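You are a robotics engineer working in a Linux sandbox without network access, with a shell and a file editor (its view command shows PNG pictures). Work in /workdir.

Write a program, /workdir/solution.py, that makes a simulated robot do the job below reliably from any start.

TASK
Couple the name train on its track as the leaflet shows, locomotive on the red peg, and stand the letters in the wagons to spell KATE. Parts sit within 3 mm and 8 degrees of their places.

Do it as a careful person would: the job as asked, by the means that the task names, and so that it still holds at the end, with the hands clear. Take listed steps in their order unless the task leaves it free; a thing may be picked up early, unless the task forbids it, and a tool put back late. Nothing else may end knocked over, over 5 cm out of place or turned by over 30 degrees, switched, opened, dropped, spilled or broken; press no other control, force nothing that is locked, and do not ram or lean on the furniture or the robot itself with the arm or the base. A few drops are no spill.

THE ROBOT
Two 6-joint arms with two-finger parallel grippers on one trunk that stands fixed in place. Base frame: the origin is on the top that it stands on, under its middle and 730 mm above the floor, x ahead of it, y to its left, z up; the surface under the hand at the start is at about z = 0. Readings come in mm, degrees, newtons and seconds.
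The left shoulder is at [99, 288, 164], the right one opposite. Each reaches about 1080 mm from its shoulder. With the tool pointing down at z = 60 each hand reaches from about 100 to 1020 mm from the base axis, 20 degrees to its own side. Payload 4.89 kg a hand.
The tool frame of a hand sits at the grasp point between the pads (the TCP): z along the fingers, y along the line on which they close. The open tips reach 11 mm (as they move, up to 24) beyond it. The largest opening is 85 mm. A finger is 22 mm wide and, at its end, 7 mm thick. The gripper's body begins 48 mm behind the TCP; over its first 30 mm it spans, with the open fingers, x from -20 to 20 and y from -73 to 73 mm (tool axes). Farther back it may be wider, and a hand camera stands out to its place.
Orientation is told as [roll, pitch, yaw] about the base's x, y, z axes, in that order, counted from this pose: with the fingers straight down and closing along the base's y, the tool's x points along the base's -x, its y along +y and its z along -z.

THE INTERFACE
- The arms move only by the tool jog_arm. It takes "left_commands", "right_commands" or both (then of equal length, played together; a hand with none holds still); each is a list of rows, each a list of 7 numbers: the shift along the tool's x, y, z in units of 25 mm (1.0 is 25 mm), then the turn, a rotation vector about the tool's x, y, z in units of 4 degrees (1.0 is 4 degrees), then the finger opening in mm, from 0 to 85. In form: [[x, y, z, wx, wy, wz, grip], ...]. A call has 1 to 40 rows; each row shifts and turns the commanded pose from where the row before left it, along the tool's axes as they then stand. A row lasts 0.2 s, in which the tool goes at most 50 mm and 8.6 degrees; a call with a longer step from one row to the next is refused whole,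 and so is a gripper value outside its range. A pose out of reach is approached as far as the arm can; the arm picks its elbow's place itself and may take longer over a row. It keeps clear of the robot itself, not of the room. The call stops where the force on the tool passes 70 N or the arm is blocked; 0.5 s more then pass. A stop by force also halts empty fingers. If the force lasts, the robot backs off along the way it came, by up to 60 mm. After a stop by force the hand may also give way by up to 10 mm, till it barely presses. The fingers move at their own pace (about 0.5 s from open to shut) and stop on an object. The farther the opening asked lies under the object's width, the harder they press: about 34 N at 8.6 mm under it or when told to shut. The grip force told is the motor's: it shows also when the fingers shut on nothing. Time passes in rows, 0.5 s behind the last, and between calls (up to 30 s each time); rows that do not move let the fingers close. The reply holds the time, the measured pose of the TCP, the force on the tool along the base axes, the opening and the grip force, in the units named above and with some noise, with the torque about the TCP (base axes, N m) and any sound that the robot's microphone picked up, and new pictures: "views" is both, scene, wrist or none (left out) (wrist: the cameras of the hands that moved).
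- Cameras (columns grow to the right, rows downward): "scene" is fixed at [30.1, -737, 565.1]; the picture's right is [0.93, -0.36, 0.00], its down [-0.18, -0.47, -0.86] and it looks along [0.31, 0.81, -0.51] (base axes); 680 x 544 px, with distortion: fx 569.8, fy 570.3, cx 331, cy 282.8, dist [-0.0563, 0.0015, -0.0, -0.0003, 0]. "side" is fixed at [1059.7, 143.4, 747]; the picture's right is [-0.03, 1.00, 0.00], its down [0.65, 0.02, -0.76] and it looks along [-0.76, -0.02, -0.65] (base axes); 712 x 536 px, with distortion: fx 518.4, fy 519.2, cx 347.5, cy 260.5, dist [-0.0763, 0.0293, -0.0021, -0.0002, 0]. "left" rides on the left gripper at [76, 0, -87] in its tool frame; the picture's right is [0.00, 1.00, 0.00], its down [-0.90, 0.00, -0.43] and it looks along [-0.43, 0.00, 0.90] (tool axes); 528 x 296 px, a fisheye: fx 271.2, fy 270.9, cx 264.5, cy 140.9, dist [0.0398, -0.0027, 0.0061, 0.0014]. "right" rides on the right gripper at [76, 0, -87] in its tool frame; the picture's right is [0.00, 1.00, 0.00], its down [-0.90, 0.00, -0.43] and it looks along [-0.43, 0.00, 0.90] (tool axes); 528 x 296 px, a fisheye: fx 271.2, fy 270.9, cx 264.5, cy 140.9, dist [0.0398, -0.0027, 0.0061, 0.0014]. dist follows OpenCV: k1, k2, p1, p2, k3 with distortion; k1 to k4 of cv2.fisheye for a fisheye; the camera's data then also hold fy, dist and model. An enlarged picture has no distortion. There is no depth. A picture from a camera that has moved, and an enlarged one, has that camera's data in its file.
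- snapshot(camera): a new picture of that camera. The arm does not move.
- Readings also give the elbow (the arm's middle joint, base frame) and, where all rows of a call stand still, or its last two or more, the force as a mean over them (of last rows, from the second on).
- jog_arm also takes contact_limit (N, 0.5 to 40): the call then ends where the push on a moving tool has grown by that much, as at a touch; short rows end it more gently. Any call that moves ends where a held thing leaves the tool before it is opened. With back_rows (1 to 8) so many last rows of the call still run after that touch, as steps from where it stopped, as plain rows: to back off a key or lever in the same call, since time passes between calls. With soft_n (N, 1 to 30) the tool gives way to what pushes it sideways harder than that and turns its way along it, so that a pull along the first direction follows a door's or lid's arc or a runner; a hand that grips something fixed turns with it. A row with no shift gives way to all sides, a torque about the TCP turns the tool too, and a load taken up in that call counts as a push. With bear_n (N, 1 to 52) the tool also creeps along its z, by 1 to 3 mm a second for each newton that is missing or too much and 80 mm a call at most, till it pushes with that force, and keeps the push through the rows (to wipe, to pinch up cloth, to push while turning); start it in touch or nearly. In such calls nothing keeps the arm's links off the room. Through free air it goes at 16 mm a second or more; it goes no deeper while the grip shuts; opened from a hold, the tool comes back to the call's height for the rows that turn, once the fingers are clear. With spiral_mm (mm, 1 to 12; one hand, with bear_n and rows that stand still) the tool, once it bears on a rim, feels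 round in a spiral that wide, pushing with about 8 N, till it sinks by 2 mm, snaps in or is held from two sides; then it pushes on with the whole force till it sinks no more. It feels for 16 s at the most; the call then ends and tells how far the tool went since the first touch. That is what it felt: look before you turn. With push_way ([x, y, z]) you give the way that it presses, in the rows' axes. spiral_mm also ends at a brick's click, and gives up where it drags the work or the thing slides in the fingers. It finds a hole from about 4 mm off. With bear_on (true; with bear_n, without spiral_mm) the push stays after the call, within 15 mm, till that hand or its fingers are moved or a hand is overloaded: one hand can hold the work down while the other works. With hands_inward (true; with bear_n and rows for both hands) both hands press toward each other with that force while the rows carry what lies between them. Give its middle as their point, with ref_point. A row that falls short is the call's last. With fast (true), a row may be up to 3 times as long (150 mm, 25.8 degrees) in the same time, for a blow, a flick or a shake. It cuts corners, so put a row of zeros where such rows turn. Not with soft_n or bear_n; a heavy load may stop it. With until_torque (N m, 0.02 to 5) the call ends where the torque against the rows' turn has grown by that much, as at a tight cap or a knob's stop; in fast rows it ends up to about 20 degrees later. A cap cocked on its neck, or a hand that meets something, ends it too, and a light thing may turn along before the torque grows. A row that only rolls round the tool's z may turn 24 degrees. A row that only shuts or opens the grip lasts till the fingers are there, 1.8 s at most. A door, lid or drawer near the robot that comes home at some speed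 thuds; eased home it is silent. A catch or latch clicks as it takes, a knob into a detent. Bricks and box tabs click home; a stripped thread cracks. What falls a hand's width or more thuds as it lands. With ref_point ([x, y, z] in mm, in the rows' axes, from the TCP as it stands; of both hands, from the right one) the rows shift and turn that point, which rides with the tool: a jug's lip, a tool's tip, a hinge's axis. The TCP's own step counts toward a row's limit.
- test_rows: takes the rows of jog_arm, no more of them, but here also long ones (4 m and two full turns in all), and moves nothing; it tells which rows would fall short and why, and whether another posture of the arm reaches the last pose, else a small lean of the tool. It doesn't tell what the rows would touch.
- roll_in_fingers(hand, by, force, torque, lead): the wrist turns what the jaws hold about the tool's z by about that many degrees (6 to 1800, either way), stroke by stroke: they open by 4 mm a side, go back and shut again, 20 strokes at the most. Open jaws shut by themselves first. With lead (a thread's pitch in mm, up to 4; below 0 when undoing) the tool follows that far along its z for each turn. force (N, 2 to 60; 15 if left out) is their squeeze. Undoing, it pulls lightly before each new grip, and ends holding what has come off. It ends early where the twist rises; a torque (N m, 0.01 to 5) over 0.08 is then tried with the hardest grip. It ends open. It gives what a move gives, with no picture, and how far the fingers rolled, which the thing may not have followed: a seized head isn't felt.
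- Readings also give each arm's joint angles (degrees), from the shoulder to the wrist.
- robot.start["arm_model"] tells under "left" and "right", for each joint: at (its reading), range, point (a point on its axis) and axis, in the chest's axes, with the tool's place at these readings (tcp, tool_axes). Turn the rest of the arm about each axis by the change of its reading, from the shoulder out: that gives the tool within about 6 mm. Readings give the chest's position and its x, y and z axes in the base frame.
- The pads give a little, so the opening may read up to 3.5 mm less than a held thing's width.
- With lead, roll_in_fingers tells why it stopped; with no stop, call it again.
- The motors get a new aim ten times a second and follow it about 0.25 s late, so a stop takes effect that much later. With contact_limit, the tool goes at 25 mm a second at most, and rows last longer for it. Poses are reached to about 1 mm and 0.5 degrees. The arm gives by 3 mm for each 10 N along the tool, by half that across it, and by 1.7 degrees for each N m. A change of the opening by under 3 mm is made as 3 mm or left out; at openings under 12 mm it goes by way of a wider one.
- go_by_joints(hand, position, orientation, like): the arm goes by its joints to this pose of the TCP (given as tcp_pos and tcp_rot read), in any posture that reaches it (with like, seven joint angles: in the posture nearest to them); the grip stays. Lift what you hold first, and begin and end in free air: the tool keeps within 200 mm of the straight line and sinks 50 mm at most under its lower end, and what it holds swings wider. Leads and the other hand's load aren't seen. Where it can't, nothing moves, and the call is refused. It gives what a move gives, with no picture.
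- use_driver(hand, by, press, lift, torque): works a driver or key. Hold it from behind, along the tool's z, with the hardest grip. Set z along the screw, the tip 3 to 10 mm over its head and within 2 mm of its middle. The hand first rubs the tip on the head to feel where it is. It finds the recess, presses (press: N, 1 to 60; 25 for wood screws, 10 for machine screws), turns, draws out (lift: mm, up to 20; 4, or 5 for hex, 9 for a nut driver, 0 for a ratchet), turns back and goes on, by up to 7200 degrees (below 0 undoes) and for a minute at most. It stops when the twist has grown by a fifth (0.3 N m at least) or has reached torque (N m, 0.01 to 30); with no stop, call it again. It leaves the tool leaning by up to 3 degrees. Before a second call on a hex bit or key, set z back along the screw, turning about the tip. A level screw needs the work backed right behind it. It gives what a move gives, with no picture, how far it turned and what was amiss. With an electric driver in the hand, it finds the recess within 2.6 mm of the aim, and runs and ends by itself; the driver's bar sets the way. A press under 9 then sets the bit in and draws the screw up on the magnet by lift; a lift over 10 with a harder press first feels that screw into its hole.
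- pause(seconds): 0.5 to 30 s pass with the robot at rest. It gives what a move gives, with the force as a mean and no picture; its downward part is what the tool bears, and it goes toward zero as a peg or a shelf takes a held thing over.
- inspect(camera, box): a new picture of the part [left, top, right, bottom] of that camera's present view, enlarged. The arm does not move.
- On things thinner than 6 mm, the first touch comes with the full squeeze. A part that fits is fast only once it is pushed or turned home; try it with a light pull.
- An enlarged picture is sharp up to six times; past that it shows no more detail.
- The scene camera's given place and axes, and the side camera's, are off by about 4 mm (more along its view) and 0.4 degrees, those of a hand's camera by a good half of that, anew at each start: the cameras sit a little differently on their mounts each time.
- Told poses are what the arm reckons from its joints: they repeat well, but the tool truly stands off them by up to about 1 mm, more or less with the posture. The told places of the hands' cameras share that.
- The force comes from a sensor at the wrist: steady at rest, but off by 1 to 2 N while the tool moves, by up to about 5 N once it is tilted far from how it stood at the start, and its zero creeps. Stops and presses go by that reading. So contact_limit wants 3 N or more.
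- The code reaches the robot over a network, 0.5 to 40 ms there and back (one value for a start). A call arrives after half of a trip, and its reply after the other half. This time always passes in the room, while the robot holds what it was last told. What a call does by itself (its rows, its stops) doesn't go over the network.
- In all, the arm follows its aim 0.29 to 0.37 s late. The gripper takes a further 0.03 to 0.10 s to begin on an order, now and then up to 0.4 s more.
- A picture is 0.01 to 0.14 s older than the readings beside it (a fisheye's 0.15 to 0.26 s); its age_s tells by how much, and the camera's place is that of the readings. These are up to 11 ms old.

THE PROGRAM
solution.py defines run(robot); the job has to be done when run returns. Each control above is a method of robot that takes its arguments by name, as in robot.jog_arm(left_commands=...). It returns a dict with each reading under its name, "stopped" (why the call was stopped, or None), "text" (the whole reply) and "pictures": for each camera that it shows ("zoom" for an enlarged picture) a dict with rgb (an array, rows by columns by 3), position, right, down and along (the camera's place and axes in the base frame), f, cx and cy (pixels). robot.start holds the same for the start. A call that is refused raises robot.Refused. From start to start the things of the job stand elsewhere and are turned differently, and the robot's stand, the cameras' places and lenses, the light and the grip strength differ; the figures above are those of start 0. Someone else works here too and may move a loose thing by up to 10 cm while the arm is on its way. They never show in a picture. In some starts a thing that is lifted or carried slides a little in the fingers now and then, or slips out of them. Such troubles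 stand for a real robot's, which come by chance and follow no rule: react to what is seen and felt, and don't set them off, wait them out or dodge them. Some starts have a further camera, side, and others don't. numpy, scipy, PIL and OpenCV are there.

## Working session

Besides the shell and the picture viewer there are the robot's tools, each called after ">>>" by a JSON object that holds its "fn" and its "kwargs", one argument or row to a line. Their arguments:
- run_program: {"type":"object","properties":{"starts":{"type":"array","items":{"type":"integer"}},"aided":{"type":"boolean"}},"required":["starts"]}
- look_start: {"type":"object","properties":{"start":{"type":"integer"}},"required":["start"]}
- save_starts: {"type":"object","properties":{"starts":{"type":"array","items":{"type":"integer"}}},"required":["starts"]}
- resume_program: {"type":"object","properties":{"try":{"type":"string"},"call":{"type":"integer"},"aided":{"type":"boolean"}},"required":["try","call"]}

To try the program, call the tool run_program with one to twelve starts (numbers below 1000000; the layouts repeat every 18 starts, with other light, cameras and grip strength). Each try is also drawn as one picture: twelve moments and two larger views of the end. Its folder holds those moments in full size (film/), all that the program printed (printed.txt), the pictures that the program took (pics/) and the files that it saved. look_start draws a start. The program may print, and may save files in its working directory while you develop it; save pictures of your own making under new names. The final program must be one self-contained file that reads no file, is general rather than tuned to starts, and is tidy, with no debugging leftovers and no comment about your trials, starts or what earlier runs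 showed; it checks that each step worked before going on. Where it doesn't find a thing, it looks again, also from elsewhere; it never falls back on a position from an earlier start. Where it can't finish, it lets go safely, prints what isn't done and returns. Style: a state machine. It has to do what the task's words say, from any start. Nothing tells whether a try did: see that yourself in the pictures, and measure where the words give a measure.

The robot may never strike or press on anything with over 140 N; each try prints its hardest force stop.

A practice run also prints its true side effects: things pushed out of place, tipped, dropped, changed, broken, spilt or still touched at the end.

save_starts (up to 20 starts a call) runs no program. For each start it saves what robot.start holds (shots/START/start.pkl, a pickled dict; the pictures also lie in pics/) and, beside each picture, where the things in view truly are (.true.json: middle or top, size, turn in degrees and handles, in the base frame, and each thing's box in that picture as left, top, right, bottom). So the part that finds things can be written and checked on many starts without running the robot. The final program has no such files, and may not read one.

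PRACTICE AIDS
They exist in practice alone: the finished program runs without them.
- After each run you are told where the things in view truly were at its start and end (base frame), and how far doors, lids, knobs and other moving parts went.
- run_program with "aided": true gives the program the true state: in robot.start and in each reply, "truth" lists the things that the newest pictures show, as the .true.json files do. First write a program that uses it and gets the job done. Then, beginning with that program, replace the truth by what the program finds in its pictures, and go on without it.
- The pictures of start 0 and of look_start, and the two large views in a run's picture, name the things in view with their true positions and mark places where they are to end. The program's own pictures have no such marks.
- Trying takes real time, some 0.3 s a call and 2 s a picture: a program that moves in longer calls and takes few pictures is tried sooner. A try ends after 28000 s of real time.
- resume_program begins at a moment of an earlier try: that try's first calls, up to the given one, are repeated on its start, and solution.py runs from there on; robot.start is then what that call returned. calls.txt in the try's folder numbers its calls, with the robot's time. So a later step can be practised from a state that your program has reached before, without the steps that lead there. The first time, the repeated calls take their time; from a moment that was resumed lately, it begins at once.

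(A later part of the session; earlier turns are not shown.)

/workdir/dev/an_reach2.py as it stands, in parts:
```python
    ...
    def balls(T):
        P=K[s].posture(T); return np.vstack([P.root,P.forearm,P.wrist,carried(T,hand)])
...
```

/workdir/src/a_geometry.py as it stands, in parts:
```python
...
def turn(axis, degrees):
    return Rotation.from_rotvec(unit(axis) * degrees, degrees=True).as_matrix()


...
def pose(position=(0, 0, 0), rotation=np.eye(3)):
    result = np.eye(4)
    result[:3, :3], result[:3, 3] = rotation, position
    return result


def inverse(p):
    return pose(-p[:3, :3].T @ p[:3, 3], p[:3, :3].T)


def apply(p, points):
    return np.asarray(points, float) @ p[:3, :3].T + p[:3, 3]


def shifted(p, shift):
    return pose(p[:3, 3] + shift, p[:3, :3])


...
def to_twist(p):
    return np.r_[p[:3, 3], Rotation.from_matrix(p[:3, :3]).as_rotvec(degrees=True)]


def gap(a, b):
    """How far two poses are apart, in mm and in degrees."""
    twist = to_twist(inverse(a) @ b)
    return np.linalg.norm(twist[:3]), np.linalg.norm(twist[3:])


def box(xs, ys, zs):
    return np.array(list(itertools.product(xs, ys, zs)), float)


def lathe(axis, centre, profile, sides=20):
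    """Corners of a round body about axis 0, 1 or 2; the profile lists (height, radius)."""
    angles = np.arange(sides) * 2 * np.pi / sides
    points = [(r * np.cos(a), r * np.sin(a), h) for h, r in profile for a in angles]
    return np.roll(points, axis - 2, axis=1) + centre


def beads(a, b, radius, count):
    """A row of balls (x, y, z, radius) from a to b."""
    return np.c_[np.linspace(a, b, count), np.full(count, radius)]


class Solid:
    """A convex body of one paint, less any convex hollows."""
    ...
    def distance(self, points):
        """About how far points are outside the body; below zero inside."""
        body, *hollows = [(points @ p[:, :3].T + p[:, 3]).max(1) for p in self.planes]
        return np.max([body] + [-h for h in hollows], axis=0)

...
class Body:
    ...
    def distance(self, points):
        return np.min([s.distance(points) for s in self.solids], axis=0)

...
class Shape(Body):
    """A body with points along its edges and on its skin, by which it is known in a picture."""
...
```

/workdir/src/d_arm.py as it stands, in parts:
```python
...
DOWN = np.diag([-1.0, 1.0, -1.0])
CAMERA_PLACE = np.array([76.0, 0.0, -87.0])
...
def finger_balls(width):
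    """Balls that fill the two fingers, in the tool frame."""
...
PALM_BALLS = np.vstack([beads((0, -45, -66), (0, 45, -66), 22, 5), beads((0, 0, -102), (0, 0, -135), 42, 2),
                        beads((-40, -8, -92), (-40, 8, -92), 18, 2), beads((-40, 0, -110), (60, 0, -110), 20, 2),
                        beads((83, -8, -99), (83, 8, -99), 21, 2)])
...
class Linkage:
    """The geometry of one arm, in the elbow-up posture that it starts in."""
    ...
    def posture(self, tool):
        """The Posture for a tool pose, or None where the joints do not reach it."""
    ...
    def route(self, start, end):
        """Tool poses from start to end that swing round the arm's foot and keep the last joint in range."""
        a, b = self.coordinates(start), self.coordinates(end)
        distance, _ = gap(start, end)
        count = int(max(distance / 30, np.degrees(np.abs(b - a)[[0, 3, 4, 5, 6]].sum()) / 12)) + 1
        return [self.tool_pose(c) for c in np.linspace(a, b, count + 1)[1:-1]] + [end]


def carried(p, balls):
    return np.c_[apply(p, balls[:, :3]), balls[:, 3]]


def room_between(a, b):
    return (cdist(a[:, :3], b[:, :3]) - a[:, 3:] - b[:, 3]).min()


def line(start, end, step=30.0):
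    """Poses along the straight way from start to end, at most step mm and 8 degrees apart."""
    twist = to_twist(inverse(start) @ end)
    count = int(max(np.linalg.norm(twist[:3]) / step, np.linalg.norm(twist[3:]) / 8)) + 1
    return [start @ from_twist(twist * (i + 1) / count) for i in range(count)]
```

```bash
cd /workdir
cat > src/b_parts.py <<'EOF'


# ------------------------------------------------------------------------------------- parts
# A part's x runs toward the tail of the train, as the name reads; z is up from its underside.

WORD = 'KATE'
TRACK_PEG = -165.0
GROOVE_FLOOR = 10.6
SLOT_FLOOR = 21.0
HITCH = {'locomotive': 41.0, 'wagon': 31.0}
BOARD_HEIGHT = 12.0
LETTER_PAINTS = {'K': 'red', 'A': 'yellow', 'T': 'green', 'E': 'purple', 'L': 'teal', 'N': 'pink'}


def peg(paint, x, base):
    return Solid(paint, lathe(2, (x, 0, base), [(0, 3), (8.9, 3), (10.4, 1.5)]))


def running_gear(paint, hitch, axles):
    """The ring in front, the tongue with its peg behind, and the wheels."""
    solids = [Solid(paint, lathe(2, (-hitch, 0, 0), [(12.6, 6.9), (16.6, 6.9)]),
                    lathe(2, (-hitch, 0, 0), [(12.59, 3.55), (16.61, 3.55)])),
              Solid(paint, box((5.8 - hitch, 9 - hitch), (-4, 4), (12.6, 16.6))),
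              Solid(paint, box((hitch - 9, hitch + 5), (-5, 5), (8.4, 11.9))), peg(paint, hitch, 11.9)]
    for x, side in itertools.product(axles, (-1, 1)):
        centre = (x, 16.5 * side, 9)
        solids += [Solid('black', lathe(1, centre, [(-2.3, 7), (-1.1, 8.95), (1.1, 8.95), (2.3, 7)], 16)),
                   Solid(paint, lathe(1, centre, [(0, 3.15), (2.55 * side, 3.15)], 12))]
    return solids


def wagon_shape():
    body = Solid('white', box((-23, 23), (-13, 13), (8.4, 30)), box((-15.43, 15.43), (-4.35, 4.35), (SLOT_FLOOR, 30.01)))
    return Shape([body] + running_gear('white', HITCH['wagon'], (-14, 14)), 1.2)


def locomotive_shape():
    return Shape([Solid('blue', box((-33, 33), (-13, 13), (8.4, 19.2))),
                  Solid('blue', box((7.3, 31.9), (-12.8, 12.8), (18, 55))),
                  Solid('blue', lathe(0, (0, 0, 30), [(-32.3, 9), (-29.3, 11.6), (8, 11.6)], 24)),
                  Solid('black', box((5.1, 32.9), (-13.9, 13.9), (54.7, 57))),
                  Solid('black', lathe(2, (-21.2, 0, 0), [(38, 3.95), (56.1, 6.1)])),
                  Solid('white', box((12.9, 26.3), (-13.1, 13.1), (38, 49.4)))]
                 + running_gear('blue', HITCH['locomotive'], (-22, 0, 22)), 1.5)


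def letter_shape(letter):
    """A foot that fits a slot, and strokes given by their left and right ends below and above."""
    strokes = {'K': [(9, -17, -9, 51, -17, -9), (9, 7, 17, 32, -8.5, 1.5), (26, -16.3, -6.3, 51, 7, 17)],
               'A': [(9, -17, -8.5, 51, -4, 4), (9, 8.5, 17, 51, -4, 4), (17.3, -8, 8, 24.4, -8, 8)],
               'T': [(8, -4.5, 4.5, 50, -4.5, 4.5), (43, -17, 17, 51, -17, 17)],
               'E': [(9, -15, -7, 51, -15, -7), (9, -15, 15, 17, -15, 15), (26, -15, 10, 34, -15, 10),
                     (43, -15, 15, 51, -15, 15)],
               'L': [(9, -15, -7, 51, -15, -7), (9, -15, 15, 17, -15, 15)],
               'N': [(9, -17, -9, 51, -17, -9), (9, 9, 17, 51, 9, 17), (9, 8, 17, 51, -17, -8)]}[letter]
    pieces = [np.vstack([box((-15, 15), (-4, 4), (1, 9)), box((-14, 14), (-3, 3), (0,))])]
    pieces += [np.vstack([box(s[1:3], (-4, 4), s[:1]), box(s[4:], (-4, 4), s[3:4])]) for s in strokes]
    return Shape([Solid(LETTER_PAINTS[letter], piece) for piece in pieces], 0.9)


def track_shape():
    grooves = [box((-158, 174), (13.4 * side, 19.7 * side), (GROOVE_FLOOR, 13.61)) for side in (-1, 1)]
    return Shape([Solid('wood', box((-180, 180), (-35, 35), (1.5, 13.6)), *grooves),
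                  Solid('red', box((-175.9, -160.1), (-7.9, 7.9), (12, 22.6))), peg('red', TRACK_PEG, 22.6)], 1.8)


def leaflet_shape():
    """The sheet with the stand behind it, as one wedge on its front edge."""
    return Shape([Solid('white', np.vstack([box((-210, 210), (0, 193), (0,)), box((-210, 210), (186,), (265,))]))], 10)


SHAPES = {'wagon': wagon_shape(), 'locomotive': locomotive_shape(), 'track': track_shape(), 'leaflet': leaflet_shape(),
          **{letter: letter_shape(letter) for letter in LETTER_PAINTS}}


@dataclass(eq=False)
class Thing:
    """Something on the table, and where it was last seen."""
    kind: str
    pose: np.ndarray
    shape: Shape = field(init=False)

    def __post_init__(self):
        self.shape = SHAPES[self.kind]

    @property
    def middle(self):
        return apply(self.pose, self.shape.middle)

    @property
    def bottom(self):
        return apply(self.pose, self.shape.corners)[:, 2].min()

    def hides(self, points, eye):
        back = inverse(self.pose)
        return self.shape.hides(apply(back, points), apply(back, eye))

    def room_to(self, balls):
        """The least distance from these balls, or a large one if none is near."""
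        near = balls[np.linalg.norm(balls[:, :3] - self.middle, axis=1) < self.shape.radius + balls[:, 3] + 30]
        if not len(near):
            return 30.0
        return (self.shape.distance(apply(inverse(self.pose), near[:, :3])) - near[:, 3]).min()
EOF
cat > dev/t_survey.py <<'EOF'


import pickle
def tool_of(r, side):
    return pose(r[side + '_tcp_pos'], Rotation.from_euler('xyz', r[side + '_tcp_rot'], degrees=True).as_matrix() @ DOWN)
def rows_of(a, path, grip):
    rows = []
    for b in path:
        t = to_twist(inverse(a) @ b); rows.append([float(x) for x in (*(t[:3] / 25), *(t[3:] / 4), grip)]); a = b
    return rows
def run(robot):
    K = {s: Linkage(robot.start, s) for s in ('left', 'right')}
    cur = {s: tool_of(robot.start, s) for s in K}
    hand = np.vstack([finger_balls(85), PALM_BALLS])
    def go(s, goal, straight=False):
        path = [goal] if straight else K[s].route(cur[s], goal)
        fine = []; a = cur[s]
        for b in path: fine += line(a, b, 45); a = b
        rows = rows_of(cur[s], fine + [goal] * 3, 85)
        for i in range(0, len(rows), 40): r = robot.jog_arm(**{s + '_commands': rows[i:i + 40]})
        cur[s] = tool_of(r, s)
        if gap(cur[s], goal)[0] > 3: print('short', s, goal[:3, 3], gap(cur[s], goal))
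    def look(s, target, dist, slant, box, yaws=range(-180, 180, 30), both=True):
        best = None
        o = 'left' if s == 'right' else 'right'; O = K[o].posture(cur[o]); ob = np.vstack([O.root, O.forearm, O.wrist, carried(cur[o], hand)])
        for yaw in yaws:
            for sl in (slant, -slant)[:1 + both]:
                R = turn(Z, yaw) @ turn(Y, 15.5 - sl) @ DOWN
                T = pose(target - R @ (CAMERA_PLACE + dist * turn(Y, -15.5) @ Z), R)
                P = K[s].posture(T)
                if P is None: continue
                h = carried(T, hand)
                if min(room_between(np.vstack([h, P.wrist]), P.root), room_between(np.vstack([h, P.wrist]), ob), room_between(h, P.forearm)) < 45: continue
                if room_between(beads(apply(T, CAMERA_PLACE), target, 30, 20), np.vstack([P.root, ob])) < 0: continue
                c = len(K[s].route(cur[s], T))
                if best is None or c < best[0]: best = c, T
        if best is None: print('no view', target); return
        go(s, best[1])
        z = robot.inspect(camera=s, box=box)
        out.append(dict(side=s, tool=cur[s].copy(), pic=z['pictures']['zoom'], target=np.array(target), width=85))
    out = []
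    for s in K: go(s, shifted(cur[s], max(0, 380 - cur[s][2, 3]) * Z), True)
    home = {s: pose((400, 420 * K[s].sign, 380), DOWN) for s in K}
    for s in K: go(s, home[s])
    sq = [170, 0, 360, 190]
    look('left', np.array([600, 0, 110.]), 520, 40, [116, 0, 412, 296], (0,), False)
    for x, y in ((450, 0), (220, 0), (220, 230), (220, 460), (450, 460), (450, 230)): look('left', np.array([x, y, 20.]), 430, 18, sq)
    go('left', home['left'])
    for x, y in ((450, -450), (450, -230), (220, -230), (220, -450)): look('right', np.array([x, y, 20.]), 430, 18, sq)
    pickle.dump(dict(views=out, truth=robot.start.get('truth')), open('out.pkl', 'wb'))
EOF
cat src/a_geometry.py src/b_parts.py src/d_arm.py dev/t_survey.py > solution.py; time python3 -c "
import solution as s
for k,v in s.SHAPES.items(): print(k,len(v.edges),len(v.skin))"
```

```text
wagon 2075 695
locomotive 3240 839
track 2732 2071
leaflet 282 422
K 798 619
A 716 584
T 626 479
E 765 733
L 503 492
N 880 729
real	0m3.395s
user	0m2.656s
sys	0m0.436s
```

>>> {"fn": "run_program", "kwargs": {
  "starts": [0,3,4,5,7,9,12,13,14]
}}

```text
start 0: the program ran to its end; ended at 44 s after 27 calls; force stops 0; side effects: none; picture: runs/006_start0/film.png
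truly, at the start (base frame, mm): train track middle [348.0, 42.0, 17.0], turned -86.0 degrees; toy locomotive middle [562.0, 325.0, 33.0], turned -141.0 degrees; toy wagon middle [231.0, 320.0, 21.0], turned -168.0 degrees; toy wagon middle [321.0, 424.0, 27.0], turned -177.0 degrees; toy wagon middle [350.0, 509.0, 20.0], turned -120.0 degrees; toy wagon middle [251.0, 23.0, 15.0], turned 83.0 degrees; purple letter middle [450.0, -265.0, 30.0], turned -90.0 degrees; red letter middle [375.0, -265.0, 30.0], turned -90.0 degrees; green letter middle [375.0, -365.0, 30.0], turned -90.0 degrees; yellow letter middle [300.0, -365.0, 30.0], turned -90.0 degrees; name train leaflet middle [611.0, 9.0, 133.0], turned -90.0 degrees; pink letter middle [450.0, -365.0, 30.0], turned -90.0 degrees; wagon board middle [380.0, 378.0, 6.0], turned -85.0 degrees; letter board middle [370.0, -315.0, 6.0], turned -90.0 degrees; teal letter middle [300.0, -265.0, 30.0], turned -90.0 degrees
truly, at the end (base frame, mm): train track middle [348.0, 42.0, 17.0], turned -86.0 degrees; toy locomotive middle [562.0, 325.0, 33.0], turned -141.0 degrees; toy wagon middle [231.0, 320.0, 21.0], turned -168.0 degrees; toy wagon middle [321.0, 424.0, 27.0], turned -177.0 degrees; toy wagon middle [350.0, 509.0, 20.0], turned -120.0 degrees; toy wagon middle [251.0, 23.0, 15.0], turned 83.0 degrees; purple letter middle [450.0, -265.0, 30.0], turned -90.0 degrees; red letter middle [375.0, -265.0, 30.0], turned -90.0 degrees; green letter middle [375.0, -365.0, 30.0], turned -90.0 degrees; yellow letter middle [300.0, -365.0, 30.0], turned -90.0 degrees; teal letter middle [300.0, -265.0, 30.0], turned -90.0 degrees; letter board middle [370.0, -315.0, 6.0], turned -90.0 degrees; pink letter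 middle [450.0, -365.0, 30.0], turned -90.0 degrees; green lead plug middle [369.0, -502.0, 7.0], turned -90.0 degrees; wagon board middle [380.0, 378.0, 6.0], turned -85.0 degrees; green test lead middle [269.0, -540.0, 3.0]

start 3: the program ran to its end; ended at 46 s after 27 calls; force stops 0; side effects: none; picture: runs/006_start3/film.png
truly, at the start (base frame, mm): train track middle [346.0, -15.0, 17.0], turned 82.0 degrees; toy locomotive middle [333.0, 526.0, 17.0], turned 169.0 degrees; toy wagon middle [258.0, 358.0, 27.0], turned -99.0 degrees; toy wagon middle [152.0, 87.0, 15.0], turned -26.0 degrees; toy wagon middle [171.0, 280.0, 20.0], turned -1.0 degrees; toy wagon middle [152.0, 171.0, 15.0], turned 90.0 degrees; purple letter middle [378.0, -308.0, 30.0], turned -84.0 degrees; red letter middle [304.0, -315.0, 30.0], turned -84.0 degrees; green letter middle [314.0, -415.0, 30.0], turned -84.0 degrees; yellow letter middle [239.0, -422.0, 30.0], turned -84.0 degrees; name train leaflet middle [567.0, -82.0, 133.0], turned -91.0 degrees; pink letter middle [388.0, -408.0, 30.0], turned -84.0 degrees; wagon board middle [327.0, 316.0, 6.0], turned -93.0 degrees
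truly, at the end (base frame, mm): train track middle [346.0, -15.0, 17.0], turned 82.0 degrees; toy locomotive middle [333.0, 526.0, 17.0], turned 169.0 degrees; toy wagon middle [258.0, 358.0, 27.0], turned -99.0 degrees; toy wagon middle [152.0, 87.0, 15.0], turned -26.0 degrees; toy wagon middle [171.0, 280.0, 20.0], turned -1.0 degrees; toy wagon middle [152.0, 171.0, 15.0], turned 90.0 degrees; purple letter middle [378.0, -308.0, 30.0], turned -84.0 degrees; red letter middle [304.0, -315.0, 30.0], turned -84.0 degrees; green letter middle [314.0, -415.0, 30.0], turned -84.0 degrees; yellow letter middle [239.0, -422.0, 30.0], turned -84.0 degrees; teal letter middle [229.0, -323.0, 30.0], turned -84.0 degrees; letter board middle [304.0, -366.0, 6.0], turned -84.0 degrees; pink letter middle [388.0, -408.0, 30.0], turned -84.0 degrees; green lead plug middle [319.0, -552.0, 7.0], turned -90.0 degrees; wagon board middle [327.0, 316.0, 6.0], turned -93.0 degrees; green test lead middle [219.0, -590.0, 3.0]

start 4: the program ran to its end; ended at 44 s after 27 calls; force stops 0; side effects: none; picture: runs/006_start4/film.png
truly, at the start (base frame, mm): train track middle [337.0, -134.0, 17.0], turned 41.0 degrees; toy locomotive middle [505.0, 281.0, 34.0], turned -37.0 degrees; toy wagon middle [463.0, 138.0, 16.0], turned 88.0 degrees; toy wagon middle [390.0, 361.0, 27.0], turned 104.0 degrees; toy wagon middle [298.0, 352.0, 27.0], turned -84.0 degrees; toy wagon middle [181.0, 355.0, 20.0], turned -67.0 degrees; purple letter middle [450.0, -365.0, 30.0], turned -90.0 degrees; red letter middle [375.0, -365.0, 30.0], turned -90.0 degrees; green letter middle [375.0, -465.0, 30.0], turned -90.0 degrees; yellow letter middle [300.0, -465.0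, 30.0], turned -90.0 degrees; pink letter middle [450.0, -465.0, 30.0], turned -90.0 degrees; letter board middle [370.0, -415.0, 6.0], turned -90.0 degrees; teal letter middle [300.0, -365.0, 30.0], turned -90.0 degrees; name train leaflet middle [614.0, -86.0, 133.0], turned -91.0 degrees; green lead plug middle [369.0, -602.0, 7.0], turned -90.0 degrees; wagon board middle [337.0, 272.0, 6.0], turned -80.0 degrees
truly, at the end (base frame, mm): train track middle [337.0, -134.0, 17.0], turned 41.0 degrees; toy locomotive middle [505.0, 281.0, 34.0], turned -37.0 degrees; toy wagon middle [463.0, 138.0, 16.0], turned 88.0 degrees; toy wagon middle [390.0, 361.0, 27.0], turned 104.0 degrees; toy wagon middle [298.0, 352.0, 27.0], turned -84.0 degrees; toy wagon middle [181.0, 355.0, 20.0], turned -67.0 degrees; purple letter middle [450.0, -365.0, 30.0], turned -90.0 degrees; red letter middle [375.0, -365.0, 30.0], turned -90.0 degrees; green letter middle [375.0, -465.0, 30.0], turned -90.0 degrees; yellow letter middle [300.0, -465.0, 30.0], turned -90.0 degrees; teal letter middle [300.0, -365.0, 30.0], turned -90.0 degrees; letter board middle [370.0, -415.0, 6.0], turned -90.0 degrees; pink letter middle [450.0, -465.0, 30.0], turned -90.0 degrees; wagon board middle [337.0, 272.0, 6.0], turned -80.0 degrees; green lead plug middle [369.0, -602.0, 7.0], turned -90.0 degrees; green test lead middle [269.0, -640.0, 3.0]

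start 5: the program ran to its end; ended at 44 s after 27 calls; force stops 0; side effects: none; picture: runs/006_start5/film.png
truly, at the start (base frame, mm): train track middle [340.0, -83.0, 17.0], turned -95.0 degrees; toy locomotive middle [492.0, 450.0, 17.0], turned -168.0 degrees; toy wagon middle [500.0, 256.0, 27.0], turned 123.0 degrees; toy wagon middle [454.0, 168.0, 27.0], turned -3.0 degrees; toy wagon middle [247.0, 312.0, 20.0], turned -74.0 degrees; toy wagon middle [322.0, 300.0, 27.0], turned 111.0 degrees; purple letter middle [435.0, -364.0, 30.0], turned -91.0 degrees; red letter middle [360.0, -362.0, 30.0], turned -91.0 degrees; green letter middle [357.0, -462.0, 30.0], turned -91.0 degrees; yellow letter middle [282.0, -460.0, 30.0], turned -91.0 degrees; pink letter middle [432.0, -463.0, 30.0], turned -91.0 degrees; wagon board middle [394.0, 259.0, 6.0], turned -90.0 degrees; name train leaflet middle [618.0, -109.0, 133.0], turned -89.0 degrees; letter board middle [353.0, -412.0, 6.0], turned -91.0 degrees; green lead plug middle [369.0, -602.0, 7.0], turned -90.0 degrees; green lead plug middle [369.0, -678.0, 7.0], turned -90.0 degrees
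truly, at the end (base frame, mm): train track middle [340.0, -83.0, 17.0], turned -95.0 degrees; toy locomotive middle [492.0, 450.0, 17.0], turned -168.0 degrees; toy wagon middle [500.0, 256.0, 27.0], turned 123.0 degrees; toy wagon middle [454.0, 168.0, 27.0], turned -3.0 degrees; toy wagon middle [247.0, 312.0, 20.0], turned -74.0 degrees; toy wagon middle [322.0, 300.0, 27.0], turned 111.0 degrees; purple letter middle [435.0, -364.0, 30.0], turned -91.0 degrees; red letter middle [360.0, -362.0, 30.0], turned -91.0 degrees; green letter middle [357.0, -462.0, 30.0], turned -91.0 degrees; yellow letter middle [282.0, -460.0, 30.0], turned -91.0 degrees; teal letter middle [285.0, -360.0, 30.0], turned -91.0 degrees; letter board middle [353.0, -412.0, 6.0], turned -91.0 degrees; pink letter middle [432.0, -463.0, 30.0], turned -91.0 degrees; wagon board middle [394.0, 259.0, 6.0], turned -90.0 degrees; green lead plug middle [369.0, -602.0, 7.0], turned -90.0 degrees; name train leaflet middle [618.0, -109.0, 133.0], turned -89.0 degrees

start 7: the program ran to its end; ended at 45 s after 27 calls; force stops 0; side effects: none; picture: runs/006_start7/film.png
truly, at the start (base frame, mm): train track middle [370.0, -90.0, 17.0], turned -90.0 degrees; toy locomotive middle [469.0, 43.0, 29.0], turned -87.0 degrees; toy wagon middle [359.0, 409.0, 21.0], turned 140.0 degrees; toy wagon middle [300.0, 204.0, 27.0], turned 39.0 degrees; toy wagon middle [229.0, 385.0, 27.0], turned 66.0 degrees; toy wagon middle [284.0, -71.0, 15.0], turned 0.0 degrees; purple letter middle [443.0, -363.0, 30.0], turned -91.0 degrees; red letter middle [368.0, -361.0, 30.0], turned -91.0 degrees; green letter middle [365.0, -461.0, 30.0], turned -91.0 degrees; yellow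 letter middle [290.0, -459.0, 30.0], turned -91.0 degrees; name train leaflet middle [621.0, -73.0, 133.0], turned -90.0 degrees; pink letter middle [440.0, -463.0, 30.0], turned -91.0 degrees; wagon board middle [336.0, 279.0, 6.0], turned -89.0 degrees; letter board middle [361.0, -411.0, 6.0], turned -91.0 degrees; teal letter middle [293.0, -360.0, 30.0], turned -91.0 degrees
truly, at the end (base frame, mm): train track middle [370.0, -90.0, 17.0], turned -90.0 degrees; toy locomotive middle [469.0, 43.0, 29.0], turned -87.0 degrees; toy wagon middle [359.0, 409.0, 21.0], turned 140.0 degrees; toy wagon middle [300.0, 204.0, 27.0], turned 39.0 degrees; toy wagon middle [229.0, 385.0, 27.0], turned 66.0 degrees; toy wagon middle [284.0, -71.0, 15.0], turned 0.0 degrees; purple letter middle [443.0, -363.0, 30.0], turned -91.0 degrees; red letter middle [368.0, -361.0, 30.0], turned -91.0 degrees; green letter middle [365.0, -461.0, 30.0], turned -91.0 degrees; yellow letter middle [290.0, -459.0, 30.0], turned -91.0 degrees; teal letter middle [293.0, -360.0, 30.0], turned -91.0 degrees; letter board middle [361.0, -411.0, 6.0], turned -91.0 degrees; pink letter middle [440.0, -463.0, 30.0], turned -91.0 degrees; wagon board middle [336.0, 279.0, 6.0], turned -89.0 degrees; green lead plug middle [369.0, -602.0, 7.0], turned -90.0 degrees; green test lead middle [269.0, -640.0, 3.0]

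start 9: the program ran to its end; ended at 45 s after 27 calls; force stops 0; side effects: none; picture: runs/006_start9/film.png
truly, at the start (base frame, mm): train track middle [315.0, -75.0, 17.0], turned -83.0 degrees; toy locomotive middle [138.0, 219.0, 33.0], turned 27.0 degrees; toy wagon middle [185.0, 100.0, 15.0], turned -144.0 degrees; toy wagon middle [505.0, 215.0, 15.0], turned 83.0 degrees; toy wagon middle [206.0, 321.0, 27.0], turned -148.0 degrees; toy wagon middle [347.0, 404.0, 15.0], turned 158.0 degrees; purple letter middle [400.0, -365.0, 30.0], turned -90.0 degrees; red letter middle [325.0, -365.0, 30.0], turned -90.0 degrees; green letter middle [325.0, -465.0, 30.0], turned -90.0 degrees; yellow letter middle [250.0, -465.0, 30.0], turned -90.0 degrees; name train leaflet middle [560.0, -90.0, 133.0], turned -90.0 degrees; pink letter middle [400.0, -465.0, 30.0], turned -90.0 degrees; letter board middle [320.0, -415.0, 6.0], turned -90.0 degrees; green lead plug middle [319.0, -602.0, 7.0], turned -90.0 degrees; green lead plug middle [319.0, -678.0, 7.0], turned -90.0 degrees; teal letter middle [250.0, -365.0, 30.0], turned -90.0 degrees
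truly, at the end (base frame, mm): train track middle [315.0, -75.0, 17.0], turned -83.0 degrees; toy locomotive middle [138.0, 219.0, 33.0], turned 27.0 degrees; toy wagon middle [185.0, 100.0, 15.0], turned -144.0 degrees; toy wagon middle [505.0, 215.0, 15.0], turned 83.0 degrees; toy wagon middle [206.0, 321.0, 27.0], turned -148.0 degrees; toy wagon middle [347.0, 404.0, 15.0], turned 158.0 degrees; purple letter middle [400.0, -365.0, 30.0], turned -90.0 degrees; red letter middle [325.0, -365.0, 30.0], turned -90.0 degrees; green letter middle [325.0, -465.0, 30.0], turned -90.0 degrees; yellow letter middle [250.0, -465.0, 30.0], turned -90.0 degrees; teal letter middle [250.0, -365.0, 30.0], turned -90.0 degrees; letter board middle [320.0, -415.0, 6.0], turned -90.0 degrees; pink letter middle [400.0, -465.0, 30.0], turned -90.0 degrees; green lead plug middle [319.0, -602.0, 7.0], turned -90.0 degrees; name train leaflet middle [560.0, -90.0, 133.0], turned -90.0 degrees; wagon board middle [308.0, 255.0, 6.0], turned -86.0 degrees

start 12: the program ran to its end; ended at 46 s after 27 calls; force stops 0; side effects: none; picture: runs/006_start12/film.png
truly, at the start (base frame, mm): train track middle [301.0, -34.0, 17.0], turned -97.0 degrees; toy locomotive middle [385.0, 269.0, 41.0], turned 151.0 degrees; toy wagon middle [502.0, 377.0, 16.0], turned -147.0 degrees; toy wagon middle [160.0, 64.0, 15.0], turned -42.0 degrees; toy wagon middle [210.0, 186.0, 20.0], turned 4.0 degrees; toy wagon middle [178.0, 282.0, 20.0], turned 29.0 degrees; purple letter middle [400.0, -315.0, 30.0], turned -90.0 degrees; red letter middle [325.0, -315.0, 30.0], turned -90.0 degrees; green letter middle [325.0, -415.0, 30.0], turned -90.0 degrees;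 yellow letter middle [250.0, -415.0, 30.0], turned -90.0 degrees; name train leaflet middle [560.0, -40.0, 133.0], turned -90.0 degrees; pink letter middle [400.0, -415.0, 30.0], turned -90.0 degrees; letter board middle [320.0, -365.0, 6.0], turned -90.0 degrees; teal letter middle [250.0, -315.0, 30.0], turned -90.0 degrees; wagon board middle [334.0, 315.0, 6.0], turned -86.0 degrees
truly, at the end (base frame, mm): train track middle [301.0, -34.0, 17.0], turned -97.0 degrees; toy locomotive middle [385.0, 269.0, 41.0], turned 151.0 degrees; toy wagon middle [502.0, 377.0, 16.0], turned -147.0 degrees; toy wagon middle [160.0, 64.0, 15.0], turned -42.0 degrees; toy wagon middle [210.0, 186.0, 20.0], turned 4.0 degrees; toy wagon middle [178.0, 282.0, 20.0], turned 29.0 degrees; purple letter middle [400.0, -315.0, 30.0], turned -90.0 degrees; red letter middle [325.0, -315.0, 30.0], turned -90.0 degrees; green letter middle [325.0, -415.0, 30.0], turned -90.0 degrees; yellow letter middle [250.0, -415.0, 30.0], turned -90.0 degrees; teal letter middle [250.0, -315.0, 30.0], turned -90.0 degrees; letter board middle [320.0, -365.0, 6.0], turned -90.0 degrees; pink letter middle [400.0, -415.0, 30.0], turned -90.0 degrees; green lead plug middle [319.0, -552.0, 7.0], turned -90.0 degrees; wagon board middle [334.0, 315.0, 6.0], turned -86.0 degrees; green test lead middle [219.0, -590.0, 3.0]

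start 13: the program ran to its end; ended at 44 s after 27 calls; force stops 0; side effects: none; picture: runs/006_start13/film.png
truly, at the start (base frame, mm): train track middle [367.0, -23.0, 17.0], turned -96.0 degrees; toy locomotive middle [228.0, 63.0, 29.0], turned -85.0 degrees; toy wagon middle [268.0, 254.0, 21.0], turned -73.0 degrees; toy wagon middle [248.0, 416.0, 20.0], turned -66.0 degrees; toy wagon middle [507.0, 333.0, 27.0], turned 159.0 degrees; toy wagon middle [485.0, 463.0, 21.0], turned 64.0 degrees; purple letter middle [450.0, -315.0, 30.0], turned -90.0 degrees; red letter middle [375.0, -315.0, 30.0], turned -90.0 degrees; green letter middle [375.0, -415.0, 30.0], turned -90.0 degrees; yellow letter middle [300.0, -415.0, 30.0], turned -90.0 degrees; pink letter middle [450.0, -415.0, 30.0], turned -90.0 degrees; name train leaflet middle [620.0, -43.0, 133.0], turned -91.0 degrees; wagon board middle [399.0, 324.0, 6.0], turned -83.0 degrees; letter board middle [370.0, -365.0, 6.0], turned -90.0 degrees; teal letter middle [300.0, -315.0, 30.0], turned -90.0 degrees
truly, at the end (base frame, mm): train track middle [367.0, -23.0, 17.0], turned -96.0 degrees; toy locomotive middle [228.0, 63.0, 29.0], turned -85.0 degrees; toy wagon middle [268.0, 254.0, 21.0], turned -73.0 degrees; toy wagon middle [248.0, 416.0, 20.0], turned -66.0 degrees; toy wagon middle [507.0, 333.0, 27.0], turned 159.0 degrees; toy wagon middle [485.0, 463.0, 21.0], turned 64.0 degrees; purple letter middle [450.0, -315.0, 30.0], turned -90.0 degrees; red letter middle [375.0, -315.0, 30.0], turned -90.0 degrees; green letter middle [375.0, -415.0, 30.0], turned -90.0 degrees; yellow letter middle [300.0, -415.0, 30.0], turned -90.0 degrees; teal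 letter middle [300.0, -315.0, 30.0], turned -90.0 degrees; letter board middle [370.0, -365.0, 6.0], turned -90.0 degrees; pink letter middle [450.0, -415.0, 30.0], turned -90.0 degrees; wagon board middle [399.0, 324.0, 6.0], turned -83.0 degrees; green lead plug middle [369.0, -552.0, 7.0], turned -90.0 degrees; green test lead middle [269.0, -590.0, 3.0]

start 14: the program ran to its end; ended at 45 s after 27 calls; force stops 0; side effects: none; picture: runs/006_start14/film.png
truly, at the start (base frame, mm): train track middle [396.0, 8.0, 17.0], turned -94.0 degrees; toy locomotive middle [541.0, 328.0, 17.0], turned 28.0 degrees; toy wagon middle [366.0, 473.0, 27.0], turned -31.0 degrees; toy wagon middle [312.0, 332.0, 27.0], turned -120.0 degrees; toy wagon middle [211.0, 426.0, 21.0], turned 179.0 degrees; toy wagon middle [212.0, 237.0, 16.0], turned 79.0 degrees; purple letter middle [450.0, -265.0, 30.0], turned -90.0 degrees; red letter middle [375.0, -265.0, 30.0], turned -90.0 degrees; green letter middle [375.0, -365.0, 30.0], turned -90.0 degrees; yellow letter middle [300.0, -365.0, 30.0], turned -90.0 degrees; name train leaflet middle [621.0, -8.0, 133.0], turned -90.0 degrees; pink letter middle [450.0, -365.0, 30.0], turned -90.0 degrees; letter board middle [370.0, -315.0, 6.0], turned -90.0 degrees; teal letter middle [300.0, -265.0, 30.0], turned -90.0 degrees; wagon board middle [355.0, 374.0, 6.0], turned -94.0 degrees
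truly, at the end (base frame, mm): train track middle [396.0, 8.0, 17.0], turned -94.0 degrees; toy locomotive middle [541.0, 328.0, 17.0], turned 28.0 degrees; toy wagon middle [366.0, 473.0, 27.0], turned -31.0 degrees; toy wagon middle [312.0, 332.0, 27.0], turned -120.0 degrees; toy wagon middle [211.0, 426.0, 21.0], turned 179.0 degrees; toy wagon middle [212.0, 237.0, 16.0], turned 79.0 degrees; purple letter middle [450.0, -265.0, 30.0], turned -90.0 degrees; red letter middle [375.0, -265.0, 30.0], turned -90.0 degrees; green letter middle [375.0, -365.0, 30.0], turned -90.0 degrees; yellow letter middle [300.0, -365.0, 30.0], turned -90.0 degrees; teal letter middle [300.0, -265.0, 30.0], turned -90.0 degrees; letter board middle [370.0, -315.0, 6.0], turned -90.0 degrees; pink letter middle [450.0, -365.0, 30.0], turned -90.0 degrees; green lead plug middle [369.0, -502.0, 7.0], turned -90.0 degrees; wagon board middle [355.0, 374.0, 6.0], turned -94.0 degrees; green test lead middle [269.0, -540.0, 3.0]
```

```bash
cd /workdir && ls -la . src dev runs | head -120
```

```text
.:
total 60
drwxr-xr-x  8 agent agent  4096 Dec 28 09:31 .
drwxr-xr-x 22 root  root   4096 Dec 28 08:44 ..
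drwxr-xr-x  2 agent agent  4096 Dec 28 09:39 dev
drwxr-xr-x  2 agent agent  4096 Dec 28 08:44 pics
drwxr-xr-x 15 agent agent  4096 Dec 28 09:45 runs
drwxr-xr-x 20 agent agent  4096 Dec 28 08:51 shots
-rw-r--r--  1 agent agent 23129 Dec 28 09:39 solution.py
drwxr-xr-x  2 agent agent  4096 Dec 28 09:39 src
drwxr-xr-x  3 agent agent  4096 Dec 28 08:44 start0

dev:
total 10232
drwxr-xr-x 2 agent agent    4096 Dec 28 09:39 .
drwxr-xr-x 8 agent agent    4096 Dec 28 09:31 ..
-rw-r--r-- 1 agent agent  669422 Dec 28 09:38 a.png
-rw-r--r-- 1 agent agent    2004 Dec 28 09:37 an_reach.py
-rw-r--r-- 1 agent agent    1453 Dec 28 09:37 an_reach2.py
-rw-r--r-- 1 agent agent    1151 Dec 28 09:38 an_reach3.py
-rw-r--r-- 1 agent agent  980350 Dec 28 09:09 b.png
-rw-r--r-- 1 agent agent    2501 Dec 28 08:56 lib0.py
-rw-r--r-- 1 agent agent    2146 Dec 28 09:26 loco_fit.pkl
-rw-r--r-- 1 agent agent 4326043 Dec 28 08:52 m0.png
-rw-r--r-- 1 agent agent 4421689 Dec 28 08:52 m1.png
-rw-r--r-- 1 agent agent    1560 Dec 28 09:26 m_let.py
-rw-r--r-- 1 agent agent    2436 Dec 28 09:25 m_wagon.py
-rw-r--r-- 1 agent agent    7204 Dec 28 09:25 meas.py
-rw-r--r-- 1 agent agent     606 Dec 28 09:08 mont.py
-rw-r--r-- 1 agent agent     729 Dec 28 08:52 summ.py
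-rw-r--r-- 1 agent agent    2882 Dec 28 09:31 t_reach.py
-rw-r--r-- 1 agent agent    2858 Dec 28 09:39 t_survey.py
-rw-r--r-- 1 agent agent    1610 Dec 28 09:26 track_fit.pkl
-rw-r--r-- 1 agent agent    1745 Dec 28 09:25 wagon_fit.pkl

runs:
total 60
drwxr-xr-x 15 agent agent 4096 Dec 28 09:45 .
drwxr-xr-x  8 agent agent 4096 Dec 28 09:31 ..
drwxr-xr-x  4 agent agent 4096 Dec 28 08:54 002_start0
drwxr-xr-x  4 agent agent 4096 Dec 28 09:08 003_start1
drwxr-xr-x  4 agent agent 4096 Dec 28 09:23 004_start15
drwxr-xr-x  4 agent agent 4096 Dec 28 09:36 005_start15
drwxr-xr-x  4 agent agent 4096 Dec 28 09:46 006_start0
drwxr-xr-x  4 agent agent 4096 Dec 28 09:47 006_start12
drwxr-xr-x  4 agent agent 4096 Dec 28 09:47 006_start13
drwxr-xr-x  4 agent agent 4096 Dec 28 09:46 006_start14
drwxr-xr-x  4 agent agent 4096 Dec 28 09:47 006_start3
drwxr-xr-x  4 agent agent 4096 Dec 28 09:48 006_start4
drwxr-xr-x  4 agent agent 4096 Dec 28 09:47 006_start5
drwxr-xr-x  4 agent agent 4096 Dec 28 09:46 006_start7
drwxr-xr-x  4 agent agent 4096 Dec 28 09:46 006_start9

src:
total 36
drwxr-xr-x 2 agent agent 4096 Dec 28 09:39 .
drwxr-xr-x 8 agent agent 4096 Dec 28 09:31 ..
-rw-r--r-- 1 agent agent 8490 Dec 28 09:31 a_geometry.py
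-rw-r--r-- 1 agent agent 4832 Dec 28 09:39 b_parts.py
-rw-r--r-- 1 agent agent 6949 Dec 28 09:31 d_arm.py
```

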